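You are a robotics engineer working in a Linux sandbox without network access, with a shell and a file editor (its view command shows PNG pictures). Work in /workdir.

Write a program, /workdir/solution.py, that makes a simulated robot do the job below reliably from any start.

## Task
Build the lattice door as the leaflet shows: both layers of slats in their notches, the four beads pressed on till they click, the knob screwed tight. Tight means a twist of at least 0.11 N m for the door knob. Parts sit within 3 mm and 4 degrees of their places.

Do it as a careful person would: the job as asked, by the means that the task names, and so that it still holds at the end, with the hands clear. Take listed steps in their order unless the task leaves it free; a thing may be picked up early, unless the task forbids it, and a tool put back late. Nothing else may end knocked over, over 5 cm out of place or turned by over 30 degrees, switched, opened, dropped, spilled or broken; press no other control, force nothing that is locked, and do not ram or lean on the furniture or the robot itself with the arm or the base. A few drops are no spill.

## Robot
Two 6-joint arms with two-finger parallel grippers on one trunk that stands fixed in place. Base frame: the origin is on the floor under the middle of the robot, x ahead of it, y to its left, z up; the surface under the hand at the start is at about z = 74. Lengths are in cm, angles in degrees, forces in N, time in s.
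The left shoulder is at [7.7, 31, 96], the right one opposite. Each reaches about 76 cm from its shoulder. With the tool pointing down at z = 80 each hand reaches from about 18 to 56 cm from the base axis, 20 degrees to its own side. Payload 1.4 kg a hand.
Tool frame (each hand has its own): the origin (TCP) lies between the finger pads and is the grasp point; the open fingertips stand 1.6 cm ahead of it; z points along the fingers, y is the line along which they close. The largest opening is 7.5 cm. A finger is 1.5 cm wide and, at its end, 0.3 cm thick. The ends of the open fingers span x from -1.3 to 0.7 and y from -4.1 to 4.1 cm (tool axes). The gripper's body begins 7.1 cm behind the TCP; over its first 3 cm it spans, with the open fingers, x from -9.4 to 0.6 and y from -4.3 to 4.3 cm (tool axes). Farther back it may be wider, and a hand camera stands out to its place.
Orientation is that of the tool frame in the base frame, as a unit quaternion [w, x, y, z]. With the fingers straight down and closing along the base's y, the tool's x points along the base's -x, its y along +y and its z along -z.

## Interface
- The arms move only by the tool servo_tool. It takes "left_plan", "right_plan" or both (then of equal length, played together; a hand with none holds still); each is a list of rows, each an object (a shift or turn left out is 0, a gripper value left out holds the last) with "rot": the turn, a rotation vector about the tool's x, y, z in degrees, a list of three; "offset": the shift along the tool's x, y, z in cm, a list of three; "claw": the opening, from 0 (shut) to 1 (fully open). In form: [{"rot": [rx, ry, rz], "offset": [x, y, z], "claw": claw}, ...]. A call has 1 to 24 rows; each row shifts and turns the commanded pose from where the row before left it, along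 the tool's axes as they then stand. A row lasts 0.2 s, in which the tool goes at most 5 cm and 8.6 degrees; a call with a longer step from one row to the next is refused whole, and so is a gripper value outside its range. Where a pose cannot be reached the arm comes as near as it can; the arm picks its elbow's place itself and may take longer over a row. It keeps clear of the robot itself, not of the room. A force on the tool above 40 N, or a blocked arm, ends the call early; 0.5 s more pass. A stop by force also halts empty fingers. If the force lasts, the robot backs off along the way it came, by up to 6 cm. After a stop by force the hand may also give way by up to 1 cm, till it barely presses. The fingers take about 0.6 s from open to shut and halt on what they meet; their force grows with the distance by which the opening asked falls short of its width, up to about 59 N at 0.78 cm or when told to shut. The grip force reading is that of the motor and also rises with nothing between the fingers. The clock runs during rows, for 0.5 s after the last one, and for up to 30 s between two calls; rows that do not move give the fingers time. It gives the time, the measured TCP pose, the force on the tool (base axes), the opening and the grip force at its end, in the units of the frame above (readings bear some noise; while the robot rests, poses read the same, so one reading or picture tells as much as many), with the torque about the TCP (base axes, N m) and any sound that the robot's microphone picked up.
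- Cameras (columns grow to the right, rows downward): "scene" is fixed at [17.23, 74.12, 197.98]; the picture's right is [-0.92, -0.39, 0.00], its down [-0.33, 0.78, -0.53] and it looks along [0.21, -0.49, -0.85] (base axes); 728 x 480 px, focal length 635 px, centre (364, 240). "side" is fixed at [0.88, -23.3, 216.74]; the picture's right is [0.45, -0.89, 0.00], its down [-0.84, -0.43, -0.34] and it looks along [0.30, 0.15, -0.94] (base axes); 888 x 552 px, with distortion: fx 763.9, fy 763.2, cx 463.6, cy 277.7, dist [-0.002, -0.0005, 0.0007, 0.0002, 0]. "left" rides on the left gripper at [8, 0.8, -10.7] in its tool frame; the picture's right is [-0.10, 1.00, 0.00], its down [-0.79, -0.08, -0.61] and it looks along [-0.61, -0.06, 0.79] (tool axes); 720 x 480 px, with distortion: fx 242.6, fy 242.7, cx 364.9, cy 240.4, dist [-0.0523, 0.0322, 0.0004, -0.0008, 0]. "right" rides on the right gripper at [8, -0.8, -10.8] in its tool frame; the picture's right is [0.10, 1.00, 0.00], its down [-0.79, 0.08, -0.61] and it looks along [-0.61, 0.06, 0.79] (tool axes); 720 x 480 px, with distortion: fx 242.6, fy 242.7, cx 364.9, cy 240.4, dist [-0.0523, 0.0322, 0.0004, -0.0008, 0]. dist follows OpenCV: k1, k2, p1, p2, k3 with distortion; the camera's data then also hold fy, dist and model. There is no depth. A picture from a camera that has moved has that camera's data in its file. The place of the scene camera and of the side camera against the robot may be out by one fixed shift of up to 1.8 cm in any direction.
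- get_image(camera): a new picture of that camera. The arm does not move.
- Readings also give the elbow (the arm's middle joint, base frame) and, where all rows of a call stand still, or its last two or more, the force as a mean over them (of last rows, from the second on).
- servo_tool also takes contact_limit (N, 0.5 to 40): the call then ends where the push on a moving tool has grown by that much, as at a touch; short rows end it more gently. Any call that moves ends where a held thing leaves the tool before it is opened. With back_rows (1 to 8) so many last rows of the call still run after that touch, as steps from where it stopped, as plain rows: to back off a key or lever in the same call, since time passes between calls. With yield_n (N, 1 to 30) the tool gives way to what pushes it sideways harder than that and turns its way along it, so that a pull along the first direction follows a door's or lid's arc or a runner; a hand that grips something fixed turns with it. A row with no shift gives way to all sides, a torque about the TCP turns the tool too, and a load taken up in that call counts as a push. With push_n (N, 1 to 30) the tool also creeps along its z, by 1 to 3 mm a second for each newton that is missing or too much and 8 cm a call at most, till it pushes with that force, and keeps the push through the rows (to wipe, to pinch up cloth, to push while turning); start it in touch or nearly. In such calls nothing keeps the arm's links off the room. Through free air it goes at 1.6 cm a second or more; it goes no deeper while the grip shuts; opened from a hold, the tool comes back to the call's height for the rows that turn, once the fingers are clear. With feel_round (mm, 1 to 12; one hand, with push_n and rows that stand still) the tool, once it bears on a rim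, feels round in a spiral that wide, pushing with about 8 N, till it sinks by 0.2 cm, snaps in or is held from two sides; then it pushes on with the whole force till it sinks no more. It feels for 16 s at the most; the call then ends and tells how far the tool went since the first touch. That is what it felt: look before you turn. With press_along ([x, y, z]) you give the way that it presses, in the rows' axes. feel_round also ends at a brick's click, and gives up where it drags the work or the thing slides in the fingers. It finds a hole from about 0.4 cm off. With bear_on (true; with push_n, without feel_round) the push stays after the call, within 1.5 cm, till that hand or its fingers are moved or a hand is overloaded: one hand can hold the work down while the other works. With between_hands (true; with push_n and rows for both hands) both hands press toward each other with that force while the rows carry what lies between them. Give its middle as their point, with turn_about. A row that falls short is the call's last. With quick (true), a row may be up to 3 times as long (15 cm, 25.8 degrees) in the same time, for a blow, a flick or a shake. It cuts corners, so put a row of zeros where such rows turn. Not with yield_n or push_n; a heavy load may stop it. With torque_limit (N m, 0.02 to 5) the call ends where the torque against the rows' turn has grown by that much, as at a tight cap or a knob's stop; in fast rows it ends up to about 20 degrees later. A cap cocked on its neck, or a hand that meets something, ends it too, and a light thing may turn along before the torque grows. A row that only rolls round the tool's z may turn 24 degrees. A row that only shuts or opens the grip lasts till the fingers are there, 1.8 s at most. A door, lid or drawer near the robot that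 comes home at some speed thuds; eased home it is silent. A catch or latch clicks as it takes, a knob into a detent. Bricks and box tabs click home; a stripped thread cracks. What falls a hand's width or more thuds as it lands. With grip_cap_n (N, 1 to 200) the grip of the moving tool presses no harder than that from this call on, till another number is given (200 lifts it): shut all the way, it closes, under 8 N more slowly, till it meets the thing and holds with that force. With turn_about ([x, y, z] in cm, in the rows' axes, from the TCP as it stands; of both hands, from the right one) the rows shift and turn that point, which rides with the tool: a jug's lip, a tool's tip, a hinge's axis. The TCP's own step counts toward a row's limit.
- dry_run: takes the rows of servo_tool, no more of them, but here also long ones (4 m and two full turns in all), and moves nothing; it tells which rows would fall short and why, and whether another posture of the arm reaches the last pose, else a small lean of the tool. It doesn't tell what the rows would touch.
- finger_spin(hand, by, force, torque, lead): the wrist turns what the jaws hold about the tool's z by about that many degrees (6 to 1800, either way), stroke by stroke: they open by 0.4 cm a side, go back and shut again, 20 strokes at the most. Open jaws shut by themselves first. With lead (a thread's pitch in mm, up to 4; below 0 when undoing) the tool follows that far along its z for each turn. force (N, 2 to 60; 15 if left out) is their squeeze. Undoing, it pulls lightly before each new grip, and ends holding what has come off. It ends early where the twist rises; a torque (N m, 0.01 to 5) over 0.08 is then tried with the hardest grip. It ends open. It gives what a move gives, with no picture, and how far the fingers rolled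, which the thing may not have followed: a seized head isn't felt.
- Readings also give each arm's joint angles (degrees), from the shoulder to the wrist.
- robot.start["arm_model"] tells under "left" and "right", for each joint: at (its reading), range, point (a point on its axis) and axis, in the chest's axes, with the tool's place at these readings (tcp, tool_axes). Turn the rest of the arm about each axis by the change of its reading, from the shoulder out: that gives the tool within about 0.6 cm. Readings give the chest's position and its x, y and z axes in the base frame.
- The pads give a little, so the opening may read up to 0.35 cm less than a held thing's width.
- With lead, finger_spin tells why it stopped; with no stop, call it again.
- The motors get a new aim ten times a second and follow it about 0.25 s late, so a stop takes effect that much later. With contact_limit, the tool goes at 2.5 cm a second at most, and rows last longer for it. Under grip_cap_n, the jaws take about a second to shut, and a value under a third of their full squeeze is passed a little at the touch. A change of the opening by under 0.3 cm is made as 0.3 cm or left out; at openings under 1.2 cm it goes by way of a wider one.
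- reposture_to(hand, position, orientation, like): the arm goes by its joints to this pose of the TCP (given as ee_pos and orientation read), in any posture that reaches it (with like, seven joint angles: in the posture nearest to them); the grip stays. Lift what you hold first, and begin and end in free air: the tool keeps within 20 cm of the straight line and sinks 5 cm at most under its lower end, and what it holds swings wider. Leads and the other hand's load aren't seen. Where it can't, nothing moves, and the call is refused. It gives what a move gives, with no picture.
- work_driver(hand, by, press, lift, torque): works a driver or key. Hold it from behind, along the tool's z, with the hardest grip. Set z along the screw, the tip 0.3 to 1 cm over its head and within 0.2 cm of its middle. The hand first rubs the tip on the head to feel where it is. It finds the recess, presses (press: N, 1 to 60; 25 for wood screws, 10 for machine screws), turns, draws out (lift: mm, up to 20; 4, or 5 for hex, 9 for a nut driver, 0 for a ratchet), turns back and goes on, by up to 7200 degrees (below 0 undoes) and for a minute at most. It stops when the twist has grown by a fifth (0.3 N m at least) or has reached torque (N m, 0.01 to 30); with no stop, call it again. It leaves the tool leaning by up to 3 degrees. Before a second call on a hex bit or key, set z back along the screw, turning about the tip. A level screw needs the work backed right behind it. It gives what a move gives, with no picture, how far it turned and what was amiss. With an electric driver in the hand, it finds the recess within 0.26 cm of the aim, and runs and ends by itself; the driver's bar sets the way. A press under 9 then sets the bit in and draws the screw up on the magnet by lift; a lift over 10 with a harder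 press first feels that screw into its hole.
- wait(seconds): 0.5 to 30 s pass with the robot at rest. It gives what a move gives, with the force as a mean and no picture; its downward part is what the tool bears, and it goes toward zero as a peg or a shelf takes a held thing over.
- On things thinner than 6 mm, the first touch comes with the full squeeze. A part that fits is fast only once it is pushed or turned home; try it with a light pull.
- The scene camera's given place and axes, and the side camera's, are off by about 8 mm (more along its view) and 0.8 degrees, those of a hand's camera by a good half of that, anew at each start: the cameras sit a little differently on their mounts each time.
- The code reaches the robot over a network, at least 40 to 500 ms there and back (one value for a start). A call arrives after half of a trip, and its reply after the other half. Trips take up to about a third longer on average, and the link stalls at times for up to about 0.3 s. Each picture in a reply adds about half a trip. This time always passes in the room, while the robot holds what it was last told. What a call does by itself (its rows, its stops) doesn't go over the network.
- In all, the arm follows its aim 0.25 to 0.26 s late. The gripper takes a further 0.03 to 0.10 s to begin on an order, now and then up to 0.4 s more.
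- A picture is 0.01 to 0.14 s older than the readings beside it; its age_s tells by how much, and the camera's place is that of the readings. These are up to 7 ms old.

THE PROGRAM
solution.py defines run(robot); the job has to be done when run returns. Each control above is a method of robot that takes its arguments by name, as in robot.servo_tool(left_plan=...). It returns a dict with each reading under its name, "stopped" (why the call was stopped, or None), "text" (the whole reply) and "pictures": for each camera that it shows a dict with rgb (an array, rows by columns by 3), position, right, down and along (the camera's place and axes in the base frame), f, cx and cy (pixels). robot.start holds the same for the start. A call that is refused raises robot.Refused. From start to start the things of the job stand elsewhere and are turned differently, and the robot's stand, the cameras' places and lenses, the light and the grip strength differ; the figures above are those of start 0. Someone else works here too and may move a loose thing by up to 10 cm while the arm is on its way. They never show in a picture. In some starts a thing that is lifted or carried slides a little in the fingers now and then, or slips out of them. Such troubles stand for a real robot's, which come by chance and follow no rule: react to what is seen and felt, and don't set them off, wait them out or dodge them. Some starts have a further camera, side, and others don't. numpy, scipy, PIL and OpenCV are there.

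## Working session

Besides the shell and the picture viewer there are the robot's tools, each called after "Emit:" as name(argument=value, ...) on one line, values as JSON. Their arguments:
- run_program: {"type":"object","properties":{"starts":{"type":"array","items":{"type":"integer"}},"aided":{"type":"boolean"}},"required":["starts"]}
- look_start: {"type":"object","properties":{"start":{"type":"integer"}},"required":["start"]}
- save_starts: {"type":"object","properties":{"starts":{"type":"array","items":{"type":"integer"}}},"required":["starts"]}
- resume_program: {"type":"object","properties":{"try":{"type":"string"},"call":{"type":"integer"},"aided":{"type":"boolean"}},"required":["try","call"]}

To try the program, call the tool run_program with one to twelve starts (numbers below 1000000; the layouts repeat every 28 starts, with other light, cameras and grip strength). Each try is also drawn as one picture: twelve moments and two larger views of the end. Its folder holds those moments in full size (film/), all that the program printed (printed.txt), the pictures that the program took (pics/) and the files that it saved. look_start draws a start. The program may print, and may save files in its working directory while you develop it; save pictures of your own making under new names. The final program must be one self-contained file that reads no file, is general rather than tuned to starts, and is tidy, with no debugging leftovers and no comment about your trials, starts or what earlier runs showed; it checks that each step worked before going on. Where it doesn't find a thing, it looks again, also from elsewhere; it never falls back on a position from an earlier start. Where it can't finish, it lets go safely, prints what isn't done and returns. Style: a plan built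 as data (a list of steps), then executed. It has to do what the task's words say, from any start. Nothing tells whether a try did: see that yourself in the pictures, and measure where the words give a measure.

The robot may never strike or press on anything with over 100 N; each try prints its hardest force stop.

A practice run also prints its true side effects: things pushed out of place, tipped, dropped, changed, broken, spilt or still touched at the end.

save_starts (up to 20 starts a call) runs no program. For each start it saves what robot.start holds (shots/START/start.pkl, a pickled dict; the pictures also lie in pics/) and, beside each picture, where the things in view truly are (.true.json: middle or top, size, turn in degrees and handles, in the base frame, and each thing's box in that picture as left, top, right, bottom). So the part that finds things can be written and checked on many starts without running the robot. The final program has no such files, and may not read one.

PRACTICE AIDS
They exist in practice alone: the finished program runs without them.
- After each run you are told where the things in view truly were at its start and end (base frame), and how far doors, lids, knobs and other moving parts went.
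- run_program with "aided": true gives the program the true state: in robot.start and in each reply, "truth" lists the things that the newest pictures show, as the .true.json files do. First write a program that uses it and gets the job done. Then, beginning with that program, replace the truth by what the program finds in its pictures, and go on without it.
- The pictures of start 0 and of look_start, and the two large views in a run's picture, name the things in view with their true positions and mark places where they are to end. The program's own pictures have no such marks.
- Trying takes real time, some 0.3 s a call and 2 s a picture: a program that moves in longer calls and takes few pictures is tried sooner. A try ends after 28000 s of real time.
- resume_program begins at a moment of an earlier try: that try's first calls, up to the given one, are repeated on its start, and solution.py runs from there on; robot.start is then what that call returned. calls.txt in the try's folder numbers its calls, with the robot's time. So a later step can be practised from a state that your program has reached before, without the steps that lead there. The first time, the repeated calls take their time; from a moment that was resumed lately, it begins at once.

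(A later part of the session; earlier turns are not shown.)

```bash
cd /workdir; cat src/p4_table.py src/p5_reach.py
```

```text
# ---------------------------------------------------------------- the table and what lies on it

CELL = 0.25
MAP_X, MAP_Y = np.arange(8, 100, CELL), np.arange(-84, 84, CELL)
MAP_POINTS = vec(MAP_X[:, None], MAP_Y[None], TABLE + 0.45)


def mosaic(views, covered):
    """Redness and brightness of the table's plane from above, and where it was seen."""
    total, weight = np.zeros(MAP_POINTS.shape[:2] + (2,)), np.zeros(MAP_POINTS.shape[:2])
    for view in views:
        eye = view.camera[:3, 3]
        pixels, seen = view.in_sight(apply(inv(view.camera), MAP_POINTS), view.gripper_mask(6) | view.mask(covered, 2))
        sharpness = seen * ((eye[2] - TABLE) / norm(MAP_POINTS - eye, axis=-1) ** 3) ** 2
        sharpness *= np.where(MAP_Y * view.arm.side > -10, 1, 0.1)
        total += sharpness[..., None] * view.sample(view.colours, pixels)
        weight += sharpness
    seen = weight > 2e-10
    return total / np.maximum(weight, 1e-12)[..., None] * seen[..., None], seen


def cells(points):
    """The map's rows and columns under these points."""
    return (np.clip(((points[..., 0] - MAP_X[0]) / CELL).round().astype(int), 0, len(MAP_X) - 1),
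            np.clip(((points[..., 1] - MAP_Y[0]) / CELL).round().astype(int), 0, len(MAP_Y) - 1))


def footprint(points, margin=0.0):
    """The cells under a convex solid, widened by the margin."""
    covered = np.zeros(MAP_POINTS.shape[:2], np.uint8)
    cv2.fillConvexPoly(covered, cv2.convexHull(np.stack(cells(points)[::-1], -1).astype(np.int32)), 1)
    return distance_to(covered > 0) <= margin


def distance_to(region):
    return cv2.distanceTransform((~region).astype(np.uint8), cv2.DIST_L2, 5) * CELL


def blobs(region):
    count, labels = cv2.connectedComponents(region.astype(np.uint8), connectivity=4)
    areas = np.bincount(labels.ravel()) * CELL ** 2
    return [labels == i for i in range(1, count) if areas[i] > 2]


def best_bar(evidence, kinds, centre, reach):
    """The bar that covers most of the evidence (1 for, -1 against) near the centre, with its gain."""
    offsets = np.arange(-reach, reach, CELL)
    patch = vec(offsets[:, None], offsets[None], 0)
    best = (-np.inf,)
    for yaw in np.arange(0, 180, 1.5):
        turned = flat(*centre, TABLE, yaw)
        picture = evidence[cells(apply(turned, patch))]
        for kind in kinds:
            box = tuple(int(round(side / CELL)) for side in kind.size[1::-1])
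            gains = cv2.boxFilter(picture, -1, box, normalize=False, borderType=cv2.BORDER_CONSTANT) * CELL ** 2
            row, column = np.unravel_index(gains.argmax(), gains.shape)
            if gains[row, column] > best[0]:
                half_cell = [CELL / 2 * (side % 2 == 0) for side in box[::-1]]
                middle = offsets[row] - half_cell[0], offsets[column] - half_cell[1], 0
                best = gains[row, column], Part(kind, turned @ pose(middle))
    return best


class Part:
    """A loose part: x along it, the origin on its underside."""

    def __init__(self, kind, where):
        self.kind, self.pose = kind, where

    @property
    def solid(self):
        return apply(self.pose, corners(self.kind.size))


def level(m):
    """The pose flat on the table that is nearest to this one."""
    return flat(m[0, 3], m[1, 3], TABLE, yaw_of(m))


def locate_bar(view, kind, guess):
    """The slat or bead that lies on the table near the guess, or None."""
    hidden, spread = view.gripper_mask(), (1, 1, 0.01, 0.02, 0.02, 3)
    fit = view.fit(partial(bar_outline, kind), guess, spread, (16, 10, 6, 4), hidden, by_colour=True)
    fit = view.fit(partial(bar_edges, kind), fit.pose, spread, (3, 2), hidden)
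    trace("bar fit", fit.score, len(fit.points), twist(inv(guess) @ fit.pose))
    return Part(kind, level(fit.pose)) if fit.score > 0.6 else None


def locate_knob(view, guess):
    """The knob, standing or lying, whose silhouette covers the brass near the guess best, or None."""
    zoom, to_camera = 2, inv(view.camera)
    corner = view.project(apply(to_camera, raised(guess, 1.3)[:3, 3])) - 50
    window = corner + np.dstack(np.meshgrid(*[np.arange(0, 100, 1 / zoom)] * 2))
    brass = view.sample(np.clip(view.colours[..., 0] / 0.15 - 1, -1, 1) * ~view.gripper_mask(2), window)
    pieces = [np.vstack([circle(radius, 24) + (0, 0, z) for z, radius in piece]) for piece in KNOB_PROFILE]

    def silhouette(kind, x):
        where = to_camera @ guess @ flat(*x[:2], 0, 30 * x[2]) @ (LYING if kind == LYING_KNOB else np.eye(4))
        covered = np.zeros(brass.shape, np.uint8)
        for piece in pieces:
            outline = (view.project(apply(where, piece)) - corner) * zoom * 16
            cv2.fillConvexPoly(covered, cv2.convexHull(outline.astype(np.int32)), 1, shift=4)
        return covered

    fits = []
    for kind, turn in [(KNOB, 0)] + [(LYING_KNOB, turn) for turn in range(0, 12, 2)]:
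        simplex = np.vstack([np.zeros(3), 0.6 * np.eye(3)]) + (0, 0, turn)
        result = minimize(lambda x: -(silhouette(kind, x) * brass).sum(), simplex[0], method="Nelder-Mead",
                          options={"initial_simplex": simplex, "xatol": 0.01, "fatol": 2})
        fits.append((result.fun, kind, result.x * (1, 1, kind == LYING_KNOB)))
    _, kind, x = min(fits, key=lambda fit: fit[0])
    inside = silhouette(kind, x) > 0
    around = (cv2.dilate(inside.astype(np.uint8), np.ones((15, 15))) > 0) & ~inside
    contrast = brass[inside].sum() / (inside.sum() + 1) - brass[around].sum() / (around.sum() + 1)
    trace("knob fit", kind.name, x * (1, 1, 30), "contrast", float(contrast), [int(-f[0]) for f in fits])
    return Part(kind, guess @ flat(*x[:2], 0, 30 * x[2])) if contrast > 1 else None


def locate(view, kind, guess):
    return locate_knob(view, guess) if kind in KNOBS else locate_bar(view, kind, guess)


def opened(region, width):
    """The region without all that is narrower than the width."""
    kernel = np.ones((int(width / CELL) | 1,) * 2)
    return cv2.morphologyEx(region.astype(np.uint8), cv2.MORPH_OPEN, kernel) > 0


def find_parts(redness, seen, top):
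    """The slats, the beads and the knob that a mosaic shows on the table's top."""
    def surrounded(solid):
        beside = footprint(solid, 1.5) & ~footprint(solid, 0.7) & seen
        return (abs(redness[beside]) < 0.2).sum() / (beside.sum() + 1)

    parts, knobs = [], []
    for blob in blobs((redness > 0.27) & top):
        points = MAP_POINTS[blob]
        centre, reach = points[:, :2].mean(0), norm(np.ptp(points, axis=0)) / 2 + 3
        if reach < 6.5 and surrounded(points) > 0.6:
            knobs.append((np.maximum(redness[blob] - 0.27, 0).sum(), Part(LYING_KNOB, flat(*centre, TABLE, 0))))
        rest = distance_to(blob) < 0.6
        while 6.5 < reach < 30 and rest.sum() * CELL ** 2 > 14:
            evidence = np.where(rest, np.clip(redness / 0.27 - 1, -1, 1), -1.0 * seen).astype(np.float32)
            _, part = best_bar(evidence, SLATS + BEADS, centre, reach)
            dark = np.percentile(redness[footprint(part.solid)], 75) > 0.72
            gain, part = best_bar(evidence, BEADS if dark else SLATS, centre, reach)
            if gain < (0.72 if dark else 0.55) * np.prod(part.kind.size[:2]) or surrounded(part.solid) < 0.3:
                break
            trace("found", part.kind.name, part.pose[:2, 3], yaw_of(part.pose), "gain", gain / np.prod(part.kind.size[:2]), "red", float(np.percentile(redness[footprint(part.solid)], 75)), "free", surrounded(part.solid))
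            parts.append(part)
            rest &= ~footprint(part.solid, 0.5)
    trace("knobs", [(round(float(a), 1), k.pose[:2, 3]) for a, k in knobs])
    return parts + [knob for size, knob in sorted(knobs, key=lambda pair: -pair[0])[:1] if size > 3]


class Table:
    """What a survey shows: the top, the loose parts on it and the tall things to keep off."""

    def __init__(self, views, door):
        colours, seen = mosaic(views, [door.solid])
        bare = seen & (abs(colours[..., 0]) < 0.13) & (colours[..., 1] < 0.45)
        wide = [blob for blob in blobs(opened(bare, 4)) if blob.sum() * CELL ** 2 > 200]
        self.top = footprint(MAP_POINTS[np.any(wide, axis=0)])
        self.to_edge = distance_to(~self.top)
        self.parts = [part for part in find_parts(colours[..., 0], seen, self.to_edge > 0.5)
                      if self.to_edge[cells(part.pose[:3, 3])] > 1.6]
        for part in self.parts:
            if part.kind in KNOBS:
                nearest = sorted(views, key=lambda view: norm(view.camera[:3, 3] - part.pose[:3, 3]))
                found = next(filter(None, (locate_knob(view, part.pose) for view in nearest if view.shows(part.solid))), part)
                part.kind, part.pose = found.kind, found.pose
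        known = [bare, ~self.top, footprint(door.solid, 3)] + [footprint(part.solid, 1.5) for part in self.parts]
        self.to_tall = distance_to(opened(~np.any(known, axis=0), 4))
# ---------------------------------------------------------------- reach

CARRY = 7.0
PARK = {side: hand_pose(28, 45 * side, 95, 20 * side) for side in (1, -1)}
# Points of the hand in tool axes: those that can meet the room, with their radii ...
HAND = np.array([(-9.4, 4.3, -5.4), (-9.4, -4.3, -5.4), (0.6, 4.6, -5.4), (0.6, -4.6, -5.4), (8, 0, -10.7)])
HAND_RADII = np.array([0.3, 0.3, 0.3, 0.3, 3.0])
# ... and those that the robot keeps off its own plate, whose upper front corner follows.
GUARDED = np.array([(-9.2, 4.3, -2.7), (-9.2, -4.3, -2.7), (0.6, 4.6, -2.7), (0.6, -4.6, -2.7), (8, 0, -10.7), (0, 0, TIP)])
PLATE = np.array([15.4, 43.5, 83.5])


def spine(kind):
    """Points along the underside of a part."""
    return vec(np.linspace(-0.5, 0.5, 9) * kind.size[0], 0, 0)


def to_plate(points):
    return norm(np.maximum(abs(points) - PLATE, 0), axis=-1).min(-1)


def lifting(solid):
    """The shifts that lift a part off the table, first out from under the robot's plate."""
    near = solid[abs(solid[:, 1]) < PLATE[1] + 8, 0].min(initial=100)
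    outward = max(PLATE[0] + 4 - near, 0)
    return pose([(0, 0, 1.6), (outward, 0, 1.8), (outward, 0, CARRY)])


def azimuth_of(side, points):
    offsets = points - shoulder(side)
    return np.degrees(np.arctan2(offsets[..., 1], offsets[..., 0]))


class Reach:
    """Tells how much room a hand has at its poses, and finds ways between them."""

    def __init__(self, door, table):
        self.door, self.table = door, table
        if table:
            knobs = [footprint(part.solid, 2.5) for part in table.parts if part.kind in KNOBS]
            self.to_high = distance_to(np.any(knobs + [footprint(door.solid)], axis=0))
            self.to_low = distance_to(np.any([footprint(thing.solid) for thing in table.parts + [door]], axis=0))

    def room(self, arm, tools, load=None):
        """The least margin in cm to the arm's limits, the robot and the things around; load is in tool axes."""
        q, slack = arm.joints_for(tools)
        hand = apply(tools, HAND)
        margins = [slack - 0.8, (np.minimum(q - JOINT_LOW, JOINT_HIGH - q).min(-1) - 4) / 3,
                   to_plate(apply(forward(arm.side, q), GUARDED)) - 3.2,
                   norm((hand[..., -1, :] - shoulder(arm.side))[..., :2], axis=-1) - 9.5]
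        if self.table:
            under = cells(hand)
            floor = np.select([self.to_high[under] < HAND_RADII + 1, self.to_low[under] < HAND_RADII + 4], [PIN_TOP + 0.2, 1.3], 0.6)
            margins.append(3 * (hand[..., 2] - HAND_RADII - TABLE - floor).min(-1))
            margins.append((self.table.to_tall[under] - HAND_RADII - 1.5).min(-1))
            if load is not None:
                load = apply(tools, load)
                margins += [to_plate(load) - 2.8, self.table.to_tall[cells(load)].min(-1) - 2]
        return np.min(margins, axis=0)

    def way(self, arm, start, end, load=None):
        """Poses that swing the hand round its shoulder from start to end, bulging where that needs room."""
        def polar(tool):
            x, y, z = tool[:3, 3] - shoulder(arm.side)
            azimuth, yaw = azimuth_of(arm.side, tool[:3, 3]), np.degrees(np.arctan2(-tool[0, 1], tool[1, 1]))
            tilt = twist(inv(flat(0, 0, 0, yaw)) @ tool @ inv(DOWN))[3:]
            return np.array([np.hypot(x, y), azimuth, z, wrap(yaw - azimuth), *tilt])

        first, last = polar(start), polar(end)
        count = int(max(norm(end[:3, 3] - start[:3, 3]) / 3.2, norm(last[3:] - first[3:]) / 6)) + 2
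        share = np.arange(1, count + 1) / count
        outward, upward = grid(np.arange(-14, 15, 2), [0, 3, 6, 10])
        bulge = np.minimum(1.3 * np.sin(np.pi * share), 1)
        radius, azimuth, z, yaw, *tilt = (first + share[:, None] * (last - first)).T
        ways = (pose(shoulder(arm.side)) @ flat(0, 0, 0, azimuth)
                @ flat(radius + outward[:, None] * bulge, 0, z + upward[:, None] * bulge, yaw) @ pose(turn=vec(*tilt)) @ DOWN)
        lack = np.maximum(0.5 - self.room(arm, ways, load)[:, :-1], 0)
        best = np.argmin(20 * lack.max(1) + 5 * lack.mean(1) + 0.1 * (abs(outward) + upward))
        if lack[best].max() > 0.5: trace("way", count, outward[best], upward[best], "LACK", lack[best].max())
        return ways[best]


def strain(room):
    """The cost of working with so little room."""
    return np.where(room >= 0, 2 / (np.maximum(room, 0) + 0.6), np.inf)


# ---------------------------------------------------------------- choosing grasps

HALF_TURNS = flat(0, 0, 0, [0, 180])
GRIP_PLAY = 1.1
# A way to take a part, which lies at origin; a bar has its +x end on the camera's side of the hand.
# It goes on either to its place, turned by turn, or to the spot: a Part that tells how to set it down.
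Grasp = namedtuple("Grasp", "cost arm part origin tool turn spot")
# A stroke of the shut fingertips over the table.
Drag = namedtuple("Drag", "cost arm tool shift")


def symmetries(kind):
    return {KNOB: flat(0, 0, 0, np.arange(0, 360, 15)), LYING_KNOB: HALF_TURNS[:1]}.get(kind, HALF_TURNS)


def grasps(kind):
    """Tool poses in a part's axes, where along it the fingertips are, and their costs."""
    if kind == KNOB:
        return hand_pose(0, 0, [3.15], 180), np.zeros(1), np.zeros(1)
    if kind == LYING_KNOB:
        yaw, lean = grid([0, 180], np.arange(-42, 55, 4))
        return hand_pose(0.8, 0, 1.25, yaw, lean) @ pose((0.1, 0, -0.8)), np.zeros(len(yaw)), abs(lean) / 40
    inset, lean = grid(np.arange(1.5, kind.size[0] - 1.4, 0.8), np.arange(-15, 46, 5))
    along = kind.size[0] / 2 - inset
    tools = hand_pose(along + 1.2 * np.sin(np.radians(lean)), 0, 1.72, 180, lean)
    return tools, along, abs(lean - 8) / 15 + abs(inset - 7) / 3


def rests(kind):
    """The ways to set a part down: each the kind that it then is, with its axes in the present ones."""
    return [(kind, np.eye(4))] + [(KNOB, LYING)] * (kind == LYING_KNOB)


def tilted(place, back=0.0, aside=0.0, up=0.0, rise=0.0):
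    """A bar in its seat's axes: the near end drawn back, aside and up, the far end higher still by rise."""
    length = place.kind.size[0]
    return pose((length / 2 - back, aside, up), (0, np.degrees(rise / length), 0)) @ pose((-length / 2, 0, 0))


def stages(place):
    """The poses, in its seat's axes, that a part passes on its way in."""
    passed = [np.eye(4), pose((0, 0, CARRY - place.pose[2, 3]))]
    if place.kind == KNOB:
        return passed + list(flat(0, 0, 0, [-50, 50]))
    return passed + [tilted(place, back=1, rise=1.8)] * (place.kind in SLATS)


def cheapest(options):
    return min((option for option in options if np.isfinite(option.cost)), key=lambda option: option.cost, default=None)


class Chooser:
    """Weighs the ways to take parts from the table and to bring them to their places."""

    def __init__(self, arms, reach):
        self.arms, self.reach, self.door, self.table = arms, reach, reach.door, reach.table

    def others(self, part, *reserved):
        """The distance to everything else that lies on the table, and to the reserved solids."""
        solids = [self.door.solid, *reserved] + [other.solid for other in self.table.parts if other is not part]
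        return distance_to(np.any([footprint(solid) for solid in solids], axis=0))

    def taking(self, arm, kind, origins, tools, others):
        """The costs of these grasps on a part that lies at these origins."""
        poses = origins[..., None, :, :] @ tools
        room = np.minimum(self.reach.room(arm, poses), self.reach.room(arm, raised(poses, CARRY)))
        fingers = vec(*grid([-1.2, 0.5], np.array([-1, 1]) * (kind.size[1] + GRIP_PLAY + 0.5) / 2, 0.8))
        gap = others[cells(apply(poses, fingers))].min(-1)
        return strain(room) + np.where(gap > 0.2, 5 * np.maximum(1 - gap, 0), np.inf)

    def placing(self, arm, place, door=None):
        """The costs of a part's grasps at a place, for each way round."""
        tools, along, costs = grasps(place.kind)
        seats = ((self.door.pose if door is None else door) @ place.pose @ symmetries(place.kind))[:, None]
        room = np.min([self.reach.room(arm, seats @ stage @ tools) for stage in stages(place)], axis=0)
        fits = (abs(along) <= place.leeway) & (place.kind.size[0] / 2 - along < 9)
        return np.where(fits, costs + 2 * strain(room), np.inf)

    def serving(self, arm, kind, place):
        """The costs of a part's grasps for its next move toward the place, if it has one."""
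        tools, _, costs = grasps(kind)
        if place is None:
            return costs
        if kind == place.kind:
            return self.placing(arm, place).min(0)
        upright = raised(inv(LYING) @ tools, TABLE)
        clear = np.minimum(*[(apply(poses, HAND)[..., 2] - HAND_RADII).min(-1) for poses in (upright, raised(tools, TABLE))])
        return 10 + strain(3 * (clear - TABLE - 0.6))

    def direct(self, part, place, others):
        """The cheapest grasp that brings a part straight to a place, or None."""
        tools, origins, options = grasps(part.kind)[0], part.pose @ symmetries(part.kind), []
        for arm in self.arms if part.kind == place.kind else []:
            total = self.taking(arm, part.kind, origins, tools, others)[:, None] + self.placing(arm, place)
            end, turn, index = np.unravel_index(total.argmin(), total.shape)
            options.append(Grasp(total.min(), arm, part, origins[end], tools[index], symmetries(part.kind)[turn], None))
        return cheapest(options)

    def spots(self, kind, place, others):
        """Free spots for a part from which it can go on toward the place, and their costs."""
        spots = flat(*grid(np.arange(22, 60, 2.5), np.arange(-55, 56, 2.5), [TABLE], np.arange(0, 360, 22.5)))
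        free = np.min([others, self.table.to_edge, self.table.to_tall - 2], axis=0)
        gap = free[cells(apply(spots, spine(kind)))].min(-1) - kind.size[1] / 2
        chosen = (gap > 1.6) & (to_plate(apply(spots, spine(kind))) > 4)
        spots, gap, onward = spots[chosen], gap[chosen], []
        for arm in self.arms:
            serving = self.serving(arm, kind, place)
            for index in np.argsort(serving)[:12:3]:
                onward.append(serving[index] + self.taking(arm, kind, spots, grasps(kind)[0][index][None], others)[:, 0])
        costs = np.min(onward, axis=0) + 6 / np.minimum(gap, 6)
        return spots[np.isfinite(costs)], costs[np.isfinite(costs)]

    def putting(self, arm, kind, tool, spots, costs, others):
        """The cheapest of these spots to set down a part that is held by this grasp, and its cost."""
        if not len(spots):
            return np.inf, None
        costs = costs + self.taking(arm, kind, spots, tool[None], others)[:, 0]
        return costs.min(), Part(kind, spots[costs.argmin()])

    def transfer(self, part, place, *reserved):
        """The cheapest grasp that brings a part to a spot from which it can go on, or None."""
        tools, _, costs = grasps(part.kind)
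        origins, others, options = part.pose @ symmetries(part.kind), self.others(part, *reserved), []
        takings = [self.taking(arm, part.kind, origins, tools, self.others(part)) + costs for arm in self.arms]
        for kind, axes in rests(part.kind) if np.isfinite(takings).any() else []:
            spots = self.spots(kind, place, others)
            for arm, taking in zip(self.arms, takings):
                if kind != part.kind:
                    taking = taking + self.serving(arm, part.kind, KNOB_PLACE) - 10
                for end, index in zip(*np.unravel_index(np.argsort(taking, axis=None)[:12], taking.shape)):
                    if np.isfinite(taking[end, index]):
                        cost, spot = self.putting(arm, kind, inv(axes) @ tools[index], *spots, others)
                        options.append(Grasp(taking[end, index] + cost, arm, part, origins[end], tools[index], None, spot))
        return cheapest(options)

    def part_for(self, place):
        """The part for a place, leaving fit parts for the other open places of its kind."""
        places = [place] + [other for other in PLACES if other.kind == place.kind and other not in self.door.filled + [place]]
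        parts = [part for part in self.table.parts if place.kind in (part.kind, rests(part.kind)[-1][0])]
        if not parts:
            raise Trouble(f"no {place.kind.name} is to be seen")
        costs = np.zeros((len(places), len(parts)))
        for column, part in enumerate(parts):
            others = self.others(part)
            detour = 40 + norm(part.pose[:2, 3]) / 10
            costs[:, column] = [grasp.cost if grasp else detour for grasp in (self.direct(part, other, others) for other in places)]
        costs[0] *= 1.1
        trace("costs", costs[0])
        return parts[linear_sum_assignment(costs[:len(parts)])[1][0]]

    def dragging(self, arm, tips, shift, most_tilt):
        """The cheapest way to set the shut fingertips on one of these points and to move them by the shift."""
        index, tilt, roll = grid(range(len(tips)), np.arange(-min(most_tilt, 24), most_tilt + 1, 4), np.arange(-105, 106, 15))
        tools = hand_pose(*tips[index].T, azimuth_of(arm.side, tips[index]), tilt) @ pose((0, 0, -TIP), vec(0, 0, roll))
        room = np.min([self.reach.room(arm, pose(way) @ raised(tools, up)) for way in (0 * shift, shift) for up in (0, CARRY)], axis=0)
        costs = strain(room) + abs(tilt) / 12 + abs(roll) / 90 + 2 * np.maximum(-tools[:, :3, 0] @ unit(shift), 0)
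        return Drag(costs.min(), arm, tools[costs.argmin()], shift)

    def raking(self, part):
        """The best stroke that draws a part to where a hand can take it, or None."""
        direction, length = grid(np.radians(np.arange(0, 360, 15)), [5, 9, 13])
        shifts = vec(length * np.cos(direction), length * np.sin(direction), 0)
        line = apply(part.pose, spine(part.kind))
        swept = line + shifts[:, None] * np.array([0.4, 0.7, 1])[:, None, None, None]
        free = np.min([self.others(part), self.table.to_edge, self.table.to_tall - 2], axis=0)
        crowding = np.maximum(3 - free[cells(swept)], 0).max(-1).mean(0)
        inset = np.clip(spine(part.kind)[:, 0], 1.2 - part.kind.size[0] / 2, part.kind.size[0] / 2 - 1.2)
        tips, options = apply(part.pose, vec(inset, 0, part.kind.size[2])), []
        for arm in self.arms:
            costs = 3 * crowding + norm(part.pose[:2, 3] + shifts[:, :2] - (40, 28 * arm.side), axis=1) / 2
            drag = self.dragging(arm, tips, shifts[costs.argmin()], 64)
            options.append(drag._replace(cost=drag.cost + costs.min()))
        return cheapest(options)
```

```bash
cd /workdir; cat src/p6_job.py
```

```text
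# ---------------------------------------------------------------- looking and handling

# Where the left hand looks from in a survey: x, y, z, yaw, lean. The right hand mirrors it.
SURVEY = [(28, 45, 95, 20, 0), (42, 50, 102, 20, 30), (42, 24, 102, -8, 30),
          (28, 22, 95, -15, 0), (28, 4, 95, -25, 0), (38, 4, 101, -20, 22)]
# Close looks at the door for the calibration: distance short of its middle, z, yaw, lean, bank.
CLOSE_LOOKS = [(4, 86, 0, 20, 0), (10, 86, 60, 0, 0), (8, 88, 0, 10, 20), (10, 86, -60, 0, 0), (8, 88, 0, 10, -20), (10, 84, 0, 0, 0)]

# What a hand holds: the part's kind and its pose in tool axes.
Load = namedtuple("Load", "kind pose")


def squared(held):
    """A part's pose in tool axes once the pads have squared it up between them."""
    across = held[:3, 1] * np.sign(held[1, 1])
    return pose(held[:3, 3] * [1, 0, 1], np.degrees(np.cross(across, (0, 1, 0)))) @ pose(-held[:3, 3]) @ held


def end_score(fit, kind):
    """The share that a fit found of a bar's +x end, and of the hole beside it."""
    marks = (fit.points[:, 0] > 0) & (abs(fit.points[:, 1]) < kind.size[1] / 2 - 0.01)
    return fit.matched[marks].sum() / max(marks.sum(), 10)


class Bench:
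    """The arms, and what they have found out about the door and the table."""

    def __init__(self, robot):
        self.arms = [Arm(robot, name) for name in ("left", "right")]
        self.door, self.table = Door(), None

    @property
    def reach(self):
        return Reach(self.door, self.table)

    @property
    def chooser(self):
        return Chooser(self.arms, self.reach)

    def swing(self, arm, goal, **options):
        load = arm.held and apply(arm.held.pose, spine(arm.held.kind))
        arm.move(self.reach.way(arm, arm.goal, goal, load), speed=4.5, **options)
        arm.recover_aim()

    def park(self, arm):
        if norm(twist(inv(arm.goal) @ PARK[arm.side])[:3]) > 4:
            self.swing(arm, PARK[arm.side])

    def travel(self, arm, goal, **options):
        """Takes a hand through free air to the goal, with the other one out of its way."""
        self.park(next(other for other in self.arms if other is not arm))
        self.swing(arm, goal, **options)

    def look_from(self, arm, goal, **options):
        self.travel(arm, goal, **options)
        return View(arm)

    def look_round(self, arm):
        return [self.look_from(arm, hand_pose(x, y * arm.side, z, yaw * arm.side, lean), opening=MAX_OPENING)
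                for x, y, z, yaw, lean in SURVEY]

    def facing_door(self, arm, short, z, yaw, lean, bank):
        """A pose on the line from the shoulder to the door's middle, short of it and within easy reach."""
        middle = self.door.pose[:3, 3]
        radius = min(norm((middle - shoulder(arm.side))[:2]) - short, 52 if lean > 15 else 46)
        return flat(*shoulder(arm.side)[:2], 0, azimuth_of(arm.side, middle)) @ hand_pose(radius, 0, z, yaw, lean, bank)

    def get_bearings(self):
        """Finds the door, calibrates both arms on it and surveys the table."""
        sightings, fingers, wide, close = [], [], [], []
        self.door.pose = None
        for arm in self.arms:
            arm.errors = USUAL_ERRORS

        def sight(view, fit):
            if is_door(fit) and len(fit.points) > 200:
                sightings.append((view.arm, view.q, inv(view.camera) @ fit.pose))
                self.door.pose, misfits = calibrate(self.arms, sightings, fingers, self.door.pose)
                trace("sight", fit.score, len(fit.points), "misfit", misfits.mean(), misfits.max())
                if misfits.max() > 0.6 or norm(view.arm.errors[16:]) > 0.9:
                    raise Trouble("the door frame has moved")

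        for arm in self.arms:
            views = self.look_round(arm)
            fingers += [(arm, tip) for tip in map(locate_fingers, views) if tip is not None]
            view, fit = self.search_door(views[-3:])
            sight(view, fit)
            for look in CLOSE_LOOKS:
                close.append(self.look_from(arm, self.facing_door(arm, *look)))
                sight(close[-1], self.door.fit(close[-1], self.door.pose))
            for other in views[2:]:
                if other is not view:
                    sight(other, self.door.fit(other, self.door.pose))
            if sum(seer is arm for seer, _, _ in sightings) < 5:
                raise Trouble("the door frame is not seen well enough")
            wide += views
        self.door.pose = max(self.door.pose @ HALF_TURNS, key=lambda way: sum(self.door.stud_sign(view, way) for view in close))
        self.table = Table(wide, self.door)
        trace("door", self.door.pose[:2, 3], yaw_of(self.door.pose), [arm.errors for arm in self.arms])

    def search_door(self, views):
        """Finds the door in these pictures. Returns the one that shows it best, and the fit."""
        view, fit = max(((view, self.door.search(view)) for view in views), key=lambda pair: pair[1].matched.sum())
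        turned = fit.pose @ flat(0, 0, 0, [0, 90, 180, 270])
        if self.door.pose is not None:
            turned = turned[[abs(yaw_of(inv(self.door.pose) @ turned)).argmin()]]
        fit = max((self.door.fit(view, guess) for guess in turned), key=lambda fit: fit.score)
        trace("door search", fit.score, len(fit.points), fit.pose[:3, 3], yaw_of(fit.pose))
        if not is_door(fit):
            raise Trouble("the door frame is not to be seen")
        self.door.pose = level(fit.pose)
        return view, fit

    def survey(self):
        """Looks over the whole table again."""
        left, right = (self.look_round(arm) for arm in self.arms)
        self.search_door(left[-2:] + right[-2:])
        self.table = Table(left + right, self.door)

    def see_door(self, view, *covered):
        """The door's pose as this arm meets it here; these solids may hide some of it."""
        held = view.arm.held
        if held:
            covered += (apply(view.tool @ held.pose, corners(held.kind.size)),)
        fit = self.door.fit(view, self.door.pose, covered)
        trace("door fit", fit.score, len(fit.points), twist(inv(self.door.pose) @ fit.pose))
        if not is_door(fit) or norm(apply(fit.pose, FRAME_BOX) - self.door.solid, axis=1).max() > 1.5:
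            raise Trouble("the door frame is not where it was")
        self.door.pose = level(fit.pose)
        return fit.pose

    def see_load(self, view):
        """Measures how a bar lies in the fingers, where it may have slid."""
        arm = view.arm
        kind, held = arm.held
        fit_bar = partial(view.fit, hidden=view.body_mask(0), pivot=inv(held)[:3, 3])
        guess, steady, loose = view.tool @ held, (0.4, 0.03, 0.02, 0.1, 0.2, 0.4), (0.6, 0.03, 0.4, 0.1, 6, 0.4)
        rough = fit_bar(partial(bar_outline, kind), guess, loose, (24, 14, 8), by_colour=True).pose
        fits = [fit_bar(partial(bar_edges, kind), *how) for how in (
            (guess, steady, (4, 3, 2)), (guess, steady, (10, 6, 3, 2)), (guess, loose, (8, 5, 3, 2)), (rough, loose, (8, 5, 3, 2)))]
        merits = [fit.score + 0.2 * end_score(fit, kind) + bonus if fit.score > least else 0
                  for fit, bonus, least in zip(fits, (0.14, 0.09, 0, 0), (0, 0, 0.7, 0.7))]
        fit = fits[np.argmax(merits)]
        trace("load fit", *[np.r_[f.score, end_score(f, kind), twist(inv(guess) @ f.pose)[[0, 2, 4]]] for f in fits], "SLID" * int(np.argmax(merits) > 1), "=>", twist(inv(guess) @ fit.pose)[[0, 2, 4]])
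        arm.held = Load(kind, inv(view.tool) @ fit.pose)

    def sight_part(self, arm, part, origin, goal, opening):
        """Looks at a part from above the goal. Returns how far it is from where it was thought to be."""
        found = locate(self.look_from(arm, raised(goal, CARRY), opening=opening), part.kind, origin)
        if not found:
            raise Trouble(f"the {part.kind.name} is not where it was")
        part.kind, part.pose = found.kind, found.pose
        return found.pose @ inv(origin)

    def take(self, grasp):
        """Takes a part from the table. Returns False if it lies otherwise than the grasp expects."""
        arm, part, kind = grasp.arm, grasp.part, grasp.part.kind
        goal = grasp.origin @ grasp.tool
        change = self.sight_part(arm, part, grasp.origin, goal, kind.size[1] + GRIP_PLAY)
        if part.kind != kind or abs(yaw_of(change)) > 12 or self.reach.room(arm, change @ goal) < -0.6:
            return False
        arm.move([raised(change @ goal, 1.5)], speed=2.5, rest=0)
        arm.move([change @ goal], speed=0.8)
        self.table.parts.remove(part)
        self.grip(arm, kind, part.pose)
        arm.move(lifting(part.solid) @ change @ goal, speed=2.5)
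        if kind not in KNOBS:
            self.see_load(View(arm))
        return True

    def grip(self, arm, kind, where):
        held = squared(inv(arm.tool) @ where)
        arm.grip(0)
        if abs(arm.width + 0.15 - kind.size[1]) > 0.3:
            arm.grip(max(arm.width, kind.size[1]) + GRIP_PLAY)
            raise Trouble(f"the fingers missed the {kind.name}")
        arm.held = Load(kind, held)

    def release(self, arm):
        kind, arm.held = arm.held.kind, None
        arm.grip(kind.size[1] + GRIP_PLAY)

    def rise(self, arm):
        arm.move([raised(arm.goal, max(TABLE + CARRY + 1.7 - arm.goal[2, 3], 0))], speed=2)

    def put_down(self, arm, spot):
        axes = dict(rests(arm.held.kind))[spot.kind]
        goal = spot.pose @ inv(arm.held.pose @ axes)
        self.travel(arm, raised(goal, CARRY))
        arm.move([raised(goal, 1)], speed=2, rest=0)
        arm.move([raised(goal, -0.25)], speed=0.4)
        self.table.parts.append(spot)
        self.release(arm)
        self.rise(arm)

    def drag(self, arm, start, shift, push=0.0):
        """Sets the shut fingertips down at start, push cm deeper than that, and moves them by the shift."""
        arm.move([raised(start, 1)], speed=2, rest=0)
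        arm.move([raised(start, -push)], speed=0.5)
        arm.move([pose(shift) @ raised(start, -push)], speed=0.8, rest=2)
        arm.move([pose(-0.6 * unit(shift) * (not push)) @ arm.tool], speed=1)
        self.rise(arm)

    def rake(self, part):
        """Draws a part that no hand can take over the table, with the fingertips on its top."""
        drag = self.chooser.raking(part)
        if not drag:
            raise Trouble(f"the {part.kind.name} is out of reach")
        trace("RAKE", drag.arm.name, drag.cost, drag.tool[:3, 3], drag.tool[:3, 2], drag.shift)
        change = self.sight_part(drag.arm, part, part.pose, drag.tool, 0)
        start = pose(apply(change, drag.tool[:3, 3] + TIP * drag.tool[:3, 2]) - drag.tool[:3, 3] - TIP * drag.tool[:3, 2]) @ drag.tool
        self.drag(drag.arm, start, drag.shift, push=1.2)
        self.survey()

    def fetch(self, place):
        """Gets the part for a place into a hand that can bring it there. Returns the grasp."""
        for _ in range(8):
            chooser = self.chooser
            part = chooser.part_for(place)
            grasp = chooser.direct(part, place, chooser.others(part)) or chooser.transfer(part, place)
            trace("=====", place.name, place.pose[:2, 3], part.kind.name, part.pose[:2, 3], *([grasp.cost, grasp.arm.name, twist(grasp.tool @ pose(turn=(180, 0, 0)))] if grasp else []), *(["SPOT", grasp.spot.kind.name, grasp.spot.pose[:2, 3], yaw_of(grasp.spot.pose)] if grasp and grasp.spot else []))
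            if not grasp:
                self.rake(part)
            elif self.take(grasp):
                if not grasp.spot:
                    return grasp
                self.put_down(grasp.arm, grasp.spot)
        raise Trouble(f"no hand can bring a {place.kind.name} to its place")

    def empty_hands(self):
        """Lifts the hands and sets down what they still hold."""
        for arm in self.arms:
            arm.follow([])
            if arm.held and abs(arm.width + 0.15 - arm.held.kind.size[1]) > 0.4:
                self.release(arm)
            if norm(twist(inv(arm.aim) @ arm.reading)[:3]) > 12:
                arm.lose_aim()
            self.rise(arm)
            if arm.held:
                chooser, kind = self.chooser, arm.held.kind
                others = chooser.others(None)
                _, spot = chooser.putting(arm, kind, inv(arm.held.pose), *chooser.spots(kind, None, others), others)
                self.put_down(arm, spot)

    def regain(self):
        self.empty_hands()
        if self.table:
            self.survey()

    def withdraw(self):
        self.empty_hands()
        for arm in self.arms:
            self.park(arm)
```

```bash
cd /workdir; cat src/p7_steps.py src/p8_plan.py; cat tools/u6.py; cat tools/lg.sh; ls tools
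```

```text
# ---------------------------------------------------------------- the steps

class Seat:
    """A place as one arm meets it with a part in its fingers."""

    def __init__(self, bench, place, grasp):
        self.bench, self.place, self.arm, self.turn = bench, place, grasp.arm, grasp.turn
        self.door = bench.door.pose

    @property
    def pose(self):
        return self.door @ self.place.pose @ self.turn

    def goal(self, **how):
        return self.pose @ tilted(self.place, **how) @ inv(self.arm.held.pose)

    def offset(self):
        """The held part's pose in the seat's axes, as the readings give it."""
        return inv(self.pose) @ self.arm.tool @ self.arm.held.pose

    def hover(self, up, **how):
        """Brings the part to this height over the seat, and measures there both the part and the door."""
        self.bench.travel(self.arm, self.goal(up=CARRY - self.place.pose[2, 3], **how))
        self.arm.move([self.goal(up=up, **how)], speed=2)
        view = View(self.arm)
        if self.place.kind != KNOB:
            self.bench.see_load(view)
        self.door = self.bench.see_door(view)

    def settle(self, up, **how):
        """Comes down to this height in steps that make up for the joints' lag. Returns the correction."""
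        correction = np.eye(4)
        for above in (0.6, 0.35, 0.15, 0):
            goal = self.goal(up=up + above, **how)
            self.arm.move([goal @ correction], speed=0.5)
            trace("settle", twist(inv(tilted(self.place, up=up + above, **how)) @ self.offset()))
            if above:
                correction = correction @ nudge(0.7 * twist(inv(self.arm.tool) @ goal))
        return correction

    def feel_in(self, sunk, rise=0.0, back=0.0):
        """Tries spot after spot till the part sinks to this height; its near end, drawn back, goes first.
        Returns the tool's pose with the part in its place."""
        for x, y, _ in np.vstack([np.zeros(3), circle(0.2, 4)[[1, 3, 0, 2]], circle(0.4, 8)]):
            correction = self.settle(1.15, back=back + x, aside=y, rise=rise)

            def rub(*moves):
                self.arm.move([self.goal(back=x + dx, aside=y + dy, up=up, rise=slope) @ correction for dx, dy, up, slope in moves], speed=0.4)
                trace("feel", x, y, twist(self.offset()))

            if rise:
                rub((back, 0, 0.3, rise), (-0.5, 0.6, 0.3, rise), (-0.7, -0.6, 0.3, rise), (-0.5, 0, 0.1, rise))
            rub((-3 * back, 0, -0.3, 0))
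            for _ in range(2):
                if self.offset()[2, 3] < sunk:
                    return self.goal() @ correction
                rub(*[(dx, dy, -0.3, 0) for dx, dy, _ in circle(1, 6)], (0, 0, -1, 0))
            rub((0, 0, 2, 0))
        raise Trouble(f"the {self.place.name} does not find its place")

    def is_filled(self):
        """Looks from aside whether both halves of a bar's top lie where they should."""
        arm, size = self.arm, self.place.kind.size
        above = self.pose @ pose((0, 0, 8))
        x, y, z = above[:3, 3]
        back, turn, lean = grid([0, 4, 8], [55, 90, 125, -55, -90, -125], [0, 15, 30])
        tools = hand_pose(x, y, z, yaw_of(above) + turn, lean) @ pose(vec(back, 0, 0))
        away = norm(twist(inv(arm.goal) @ tools)[:, 3:], axis=1)
        costs = strain(self.bench.reach.room(arm, tools)) + away / 40 + lean / 20 + abs(back - 4) / 6
        view = self.bench.look_from(arm, tools[costs.argmin()], opening=MAX_OPENING)
        self.door = self.bench.see_door(view, *[apply(self.pose, corners(size))] * (self.place.kind in BEADS))
        fit = view.fit(partial(bar_top, self.place.kind), self.pose, (0.08, 0.06, 0.03, 0.3, 0.1, 0.2), (3, 2), view.gripper_mask())
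        halves = [fit.matched[fit.points[:, 0] * end > size[0] / 6] for end in (1, -1)]
        trace("CHECK", [(len(half), round(float(half.mean()), 2)) for half in halves if len(half)], twist(inv(self.pose) @ fit.pose))
        return all(half.sum() >= 0.3 * len(half) for half in halves)


def lay_slat(bench, place):
    """Slides a slat's near end into its notch, then lets the far end drop into the other."""
    seat = Seat(bench, place, bench.fetch(place))
    arm, width, depth = seat.arm, place.kind.size[1], FRAME_TOP - place.pose[2, 3]
    back, outward = (3.3, 0) if place.kind == LONG_SLAT else (0.95, seat.turn[1, 1])
    ready = dict(back=back, aside=-0.3 * outward, rise=1.6)
    for _ in range(3):
        seat.hover(depth + 1.0, **ready)
        arm.move([seat.goal(up=depth + 0.4, **ready), seat.goal(up=depth - 0.85, **ready)], speed=0.5)
        trace("near end", twist(pose((-place.kind.size[0] / 2, 0, 0)) @ seat.offset() @ pose((place.kind.size[0] / 2, 0, 0))))
        arm.move([seat.goal(back=way, aside=0.3 * outward, up=depth - 0.85, rise=1.6) for way in (back, -0.5)], speed=0.5)
        rest = seat.goal(back=-0.4, up=-0.1, rise=depth - 0.3)
        arm.move([rest], speed=0.4)
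        trace("near end", twist(pose((-place.kind.size[0] / 2, 0, 0)) @ seat.offset() @ pose((place.kind.size[0] / 2, 0, 0))))
        lying, arm.held = arm.tool @ arm.held.pose, None
        arm.grip(width + 0.35)
        arm.move([rest @ pose((0, side, 0)) for side in (0.45, -0.45, 0)], speed=0.25)
        arm.grip(width + GRIP_PLAY)
        bench.rise(arm)
        filled = seat.is_filled()
        truth(bench, arm, place)
        if filled:
            return bench.door.add(place)
        bench.travel(arm, raised(rest, CARRY - 1), opening=width + GRIP_PLAY)
        arm.move([rest], speed=1)
        bench.grip(arm, place.kind, lying)
        bench.rise(arm)
    raise Trouble(f"the {place.name} does not drop into its notches")


def press_bead(bench, place):
    """Lowers a bead over its two pins and presses it till it clicks."""
    seat = Seat(bench, place, bench.fetch(place))
    arm = seat.arm
    seat.hover(2, rise=0.7)
    over = seat.feel_in(0.45, rise=0.7, back=0.12 * (place.kind == SHORT_BEAD))
    clicked = False
    for depth in range(2, 11):
        arm.move([raised(over, -depth)], speed=0.5, rest=2)
        force = arm.reply[arm.name + "_ft_force"]
        trace("press", depth, apply(seat.offset(), [(PIN_OFFSET, 0, 0), (-PIN_OFFSET, 0, 0)]).ravel(), force)
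        clicked |= arm.heard("snap", "click")
        if force[2] > (23 if clicked else 31):
            break
    arm.move([over], speed=1.5)
    if not clicked:
        raise Trouble(f"the {place.name} does not click")
    bench.release(arm)
    bench.rise(arm)
    seat.is_filled()
    truth(bench, arm, place)
    bench.door.add(place)


STROKE, TIGHT_TWIST, TURNING_GRIP = 45, 0.24, 48


def screw_knob(bench, place):
    """Sets the knob on its stud and turns it, stroke by stroke, till it is tight."""
    seat = Seat(bench, place, bench.fetch(place))
    arm = seat.arm
    seat.hover(2)
    beside = seat.door @ pose((STUD[0], 3, FRAME_TOP)) @ seat.turn @ inv(arm.held.pose)
    arm.move([raised(beside, 1.8), raised(beside, -0.9)], speed=0.5, rest=2)
    frame_top = seat.offset()[2, 3]
    trace("frame top", frame_top)
    arm.move([raised(beside, 2), seat.goal(up=2)], speed=1)
    over = seat.feel_in(frame_top + 0.72)
    over[:3, 3] = arm.tool[:3, 3]
    truth(bench, arm, place)
    arm.held = None

    def arc(start, end, depth):
        return raised(over, -depth) @ flat(0, 0, 0, np.linspace(start, end, 13)[1:])

    arm.move(arc(0, STROKE, 0.8))
    tight = 0
    for _ in range(45):
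        arm.grip(KNOB.size[1] + 0.9)
        arm.move(arc(STROKE, -STROKE, 0.3))
        arm.follow([], opening=0, grip_cap_n=TURNING_GRIP)
        if abs(arm.width + 0.15 - KNOB.size[1]) > 0.3:
            raise Trouble("the knob has left its stud")
        arm.move(arc(-STROKE, STROKE, 0.8))
        against = arm.reply[arm.name + "_ft_torque"][2]
        trace("stroke", _, against, twist(seat.pose @ inv(seat.pose) @ inv(over) @ arm.tool)[:3])
        tight = tight + 1 if against > TIGHT_TWIST else 0
        if tight == 2:
            break
    arm.follow([], opening=KNOB.size[1] + 2, grip_cap_n=200)
    bench.rise(arm)
    if tight < 2:
        raise Trouble("the knob does not get tight")
    View(arm)
    truth(bench, arm, place)
    bench.door.add(place)


def shove_door(bench, shift):
    """Clears the door's way, then moves it with shut fingers: from its window while that is empty."""
    door = bench.door
    way = np.vstack([door.solid, door.solid + shift * (1 + 2 / norm(shift))])
    for part in list(bench.table.parts):
        if (footprint(way, 1) & footprint(part.solid)).any():
            trace("IN THE WAY", part.kind.name, part.pose[:2, 3])
            grasp = bench.chooser.transfer(part, None, way)
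            if not grasp:
                return bench.rake(part)
            if not bench.take(grasp):
                return None
            bench.put_down(grasp.arm, grasp.spot)
    face = -FRAME_SIZE / 2 if door.filled else WINDOW / 2
    tip = door.pose[:3, 3] + (face - 2.8) * unit(shift) + (0, 0, 0.6)
    drag = cheapest(bench.chooser.dragging(arm, tip[None], shift * (1 + 3.5 / norm(shift)), 16) for arm in bench.arms)
    if not drag:
        raise Trouble("no hand can move the door frame")
    trace("SHOVE", shift, drag.arm.name, drag.cost, drag.tool[:3, 0], drag.tool[:3, 2])
    bench.see_door(bench.look_from(drag.arm, raised(drag.tool, CARRY), opening=0))
    bench.drag(drag.arm, drag.tool, drag.shift)
    return bench.survey()


def draw_door_near(bench):
    """Draws the frame toward the robot, so that the hands reach all its places."""
    for _ in range(5):
        where = bench.door.pose
        edge = MAP_X[bench.table.top[:, cells(where[:3, 3])[1]].argmax()]
        excess = where[0, 3] - max(edge + 13.5, 41)
        if excess < 3:
            return
        shove_door(bench, -excess * bench.door.axis_toward((1, 0, 0)))


def turn_stud_near(bench):
    """Shifts the door sideways till a hand can turn the knob on its stud."""
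    for _ in range(5):
        chooser, where = bench.chooser, bench.door.pose
        lengths = np.arange(-26, 27, 2)
        shifts = lengths[:, None] * bench.door.axis_toward((0, 1, 0))
        costs = np.array([min(chooser.placing(arm, KNOB_PLACE, pose(shift) @ where).min() for arm in bench.arms) for shift in shifts])
        trace("stud costs", costs)
        if np.isfinite(costs[lengths == 0]):
            return
        shove_door(bench, shifts[np.argmin(costs + abs(lengths) / 5)])




# ---------------------------------------------------------------- the plan

Step = namedtuple("Step", "name action")
PLAN = ([Step("find the frame and the parts", Bench.get_bearings), Step("draw the frame near", draw_door_near)]
        + [Step(f"lay one {place.name}", partial(lay_slat, place=place)) for place in LOWER_SLATS + UPPER_SLATS]
        + [Step(f"press on one {place.name}", partial(press_bead, place=place)) for place in LONG_BEADS + SHORT_BEADS]
        + [Step("bring the stud within reach", turn_stud_near),
           Step("screw the knob tight", partial(screw_knob, place=KNOB_PLACE))])
ATTEMPTS = 6


def carry_out(step, bench, troubles):
    """Does a step, looking afresh after each trouble. Returns whether it worked."""
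    for attempt in range(ATTEMPTS):
        try:
            if attempt:
                bench.regain()
            step.action(bench)
            return True
        except troubles as trouble:
            print(f"{step.name}: {trouble}")
            trace("TROUBLE", step.name, traceback.format_exc()[-600:])
    return False


def run(robot):
    bench, troubles = Bench(Counted(robot)), (Trouble, robot.Refused)
    first = resume(bench)
    for index, step in enumerate(PLAN):
        if index < first: continue
        if not carry_out(step, bench, troubles):
            print("Not done:", "; ".join(step.name for step in PLAN[index:]))
            break
        checkpoint(bench, index)
    else:
        print("The lattice door is built.")
    carry_out(Step("clear the hands", Bench.withdraw), bench, troubles)
exec(open('tools/off.py').read())
D=pickle.load(open('runs/027_start11/k.pkl','rb'))
def jac(side,q):
    m=forward(side,q);ms=forward(side,q+.01*np.eye(6))
    return np.hstack([(ms[:,:3,3]-m[:3,3])/100,np.radians(twist(ms@inv(m))[:,3:])]).T/np.radians(.01)
T=np.array([jac(d['side'],d['q']).T@np.r_[d['F'],d['M']] for d in D]);E=np.array([d['q']-d['qa'] for d in D])
for j in range(6):
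    A=np.c_[E[:,j],np.ones(len(E))];k=np.linalg.lstsq(A,T[:,j],rcond=None)[0]
    print(j,'K Nm/deg %.3f off %.2f'%tuple(k),'rms',np.std(T[:,j]-A@k).round(3),'range',E[:,j].min().round(1),E[:,j].max().round(1),T[:,j].min().round(1),T[:,j].max().round(1))
for d,t,e in list(zip(D,T,E))[:20]:print(d['tag'],np.array(d['F']),e,t)
#!/bin/sh
# lg.sh RUN FROMPATTERN N [all]
L=runs/$1/log.txt; n=$(grep -n -E "$2" $L | head -1 | cut -d: -f1)
if [ -n "$4" ]; then X='^found|^  |^$|^costs'; else X='^found| lag |^  |^$|^costs|^knobs|^settle'; fi
tail -n +$n $L | grep -v -E "$X" | sed -e 's/Traceback.*//' -e 's/  */ /g' -e 's/\[ /[/g' -e 's/^load fit \(\[[^]]*\]\).*\] \(SLID\)* *=>/load \1 \2=>/' | awk '/^view/{printf "%s ",$2;next}{print}' | cut -c1-190 | head -$3
a1.py
bd.py
chk.py
f1.py
f2.py
f3.py
f4.py
fing.py
fm.py
g.py
k1.py
k2.py
k3.py
l1.py
l2.py
lay.py
lay2.py
lg.sh
m1.py
m2.py
mont.py
mv.py
off.py
r1.py
t0.py
t1.py
t10.py
t11.py
t12.py
t13.py
t14.py
t15.py
t16.py
t17.py
t18.py
t19.py
t2.py
t20.py
t3.py
t4.py
t5.py
t6.py
t7.py
t8.py
t9.py
tab.py
u1.py
u2.py
u3.py
u4.py
u5.py
u6.py
```

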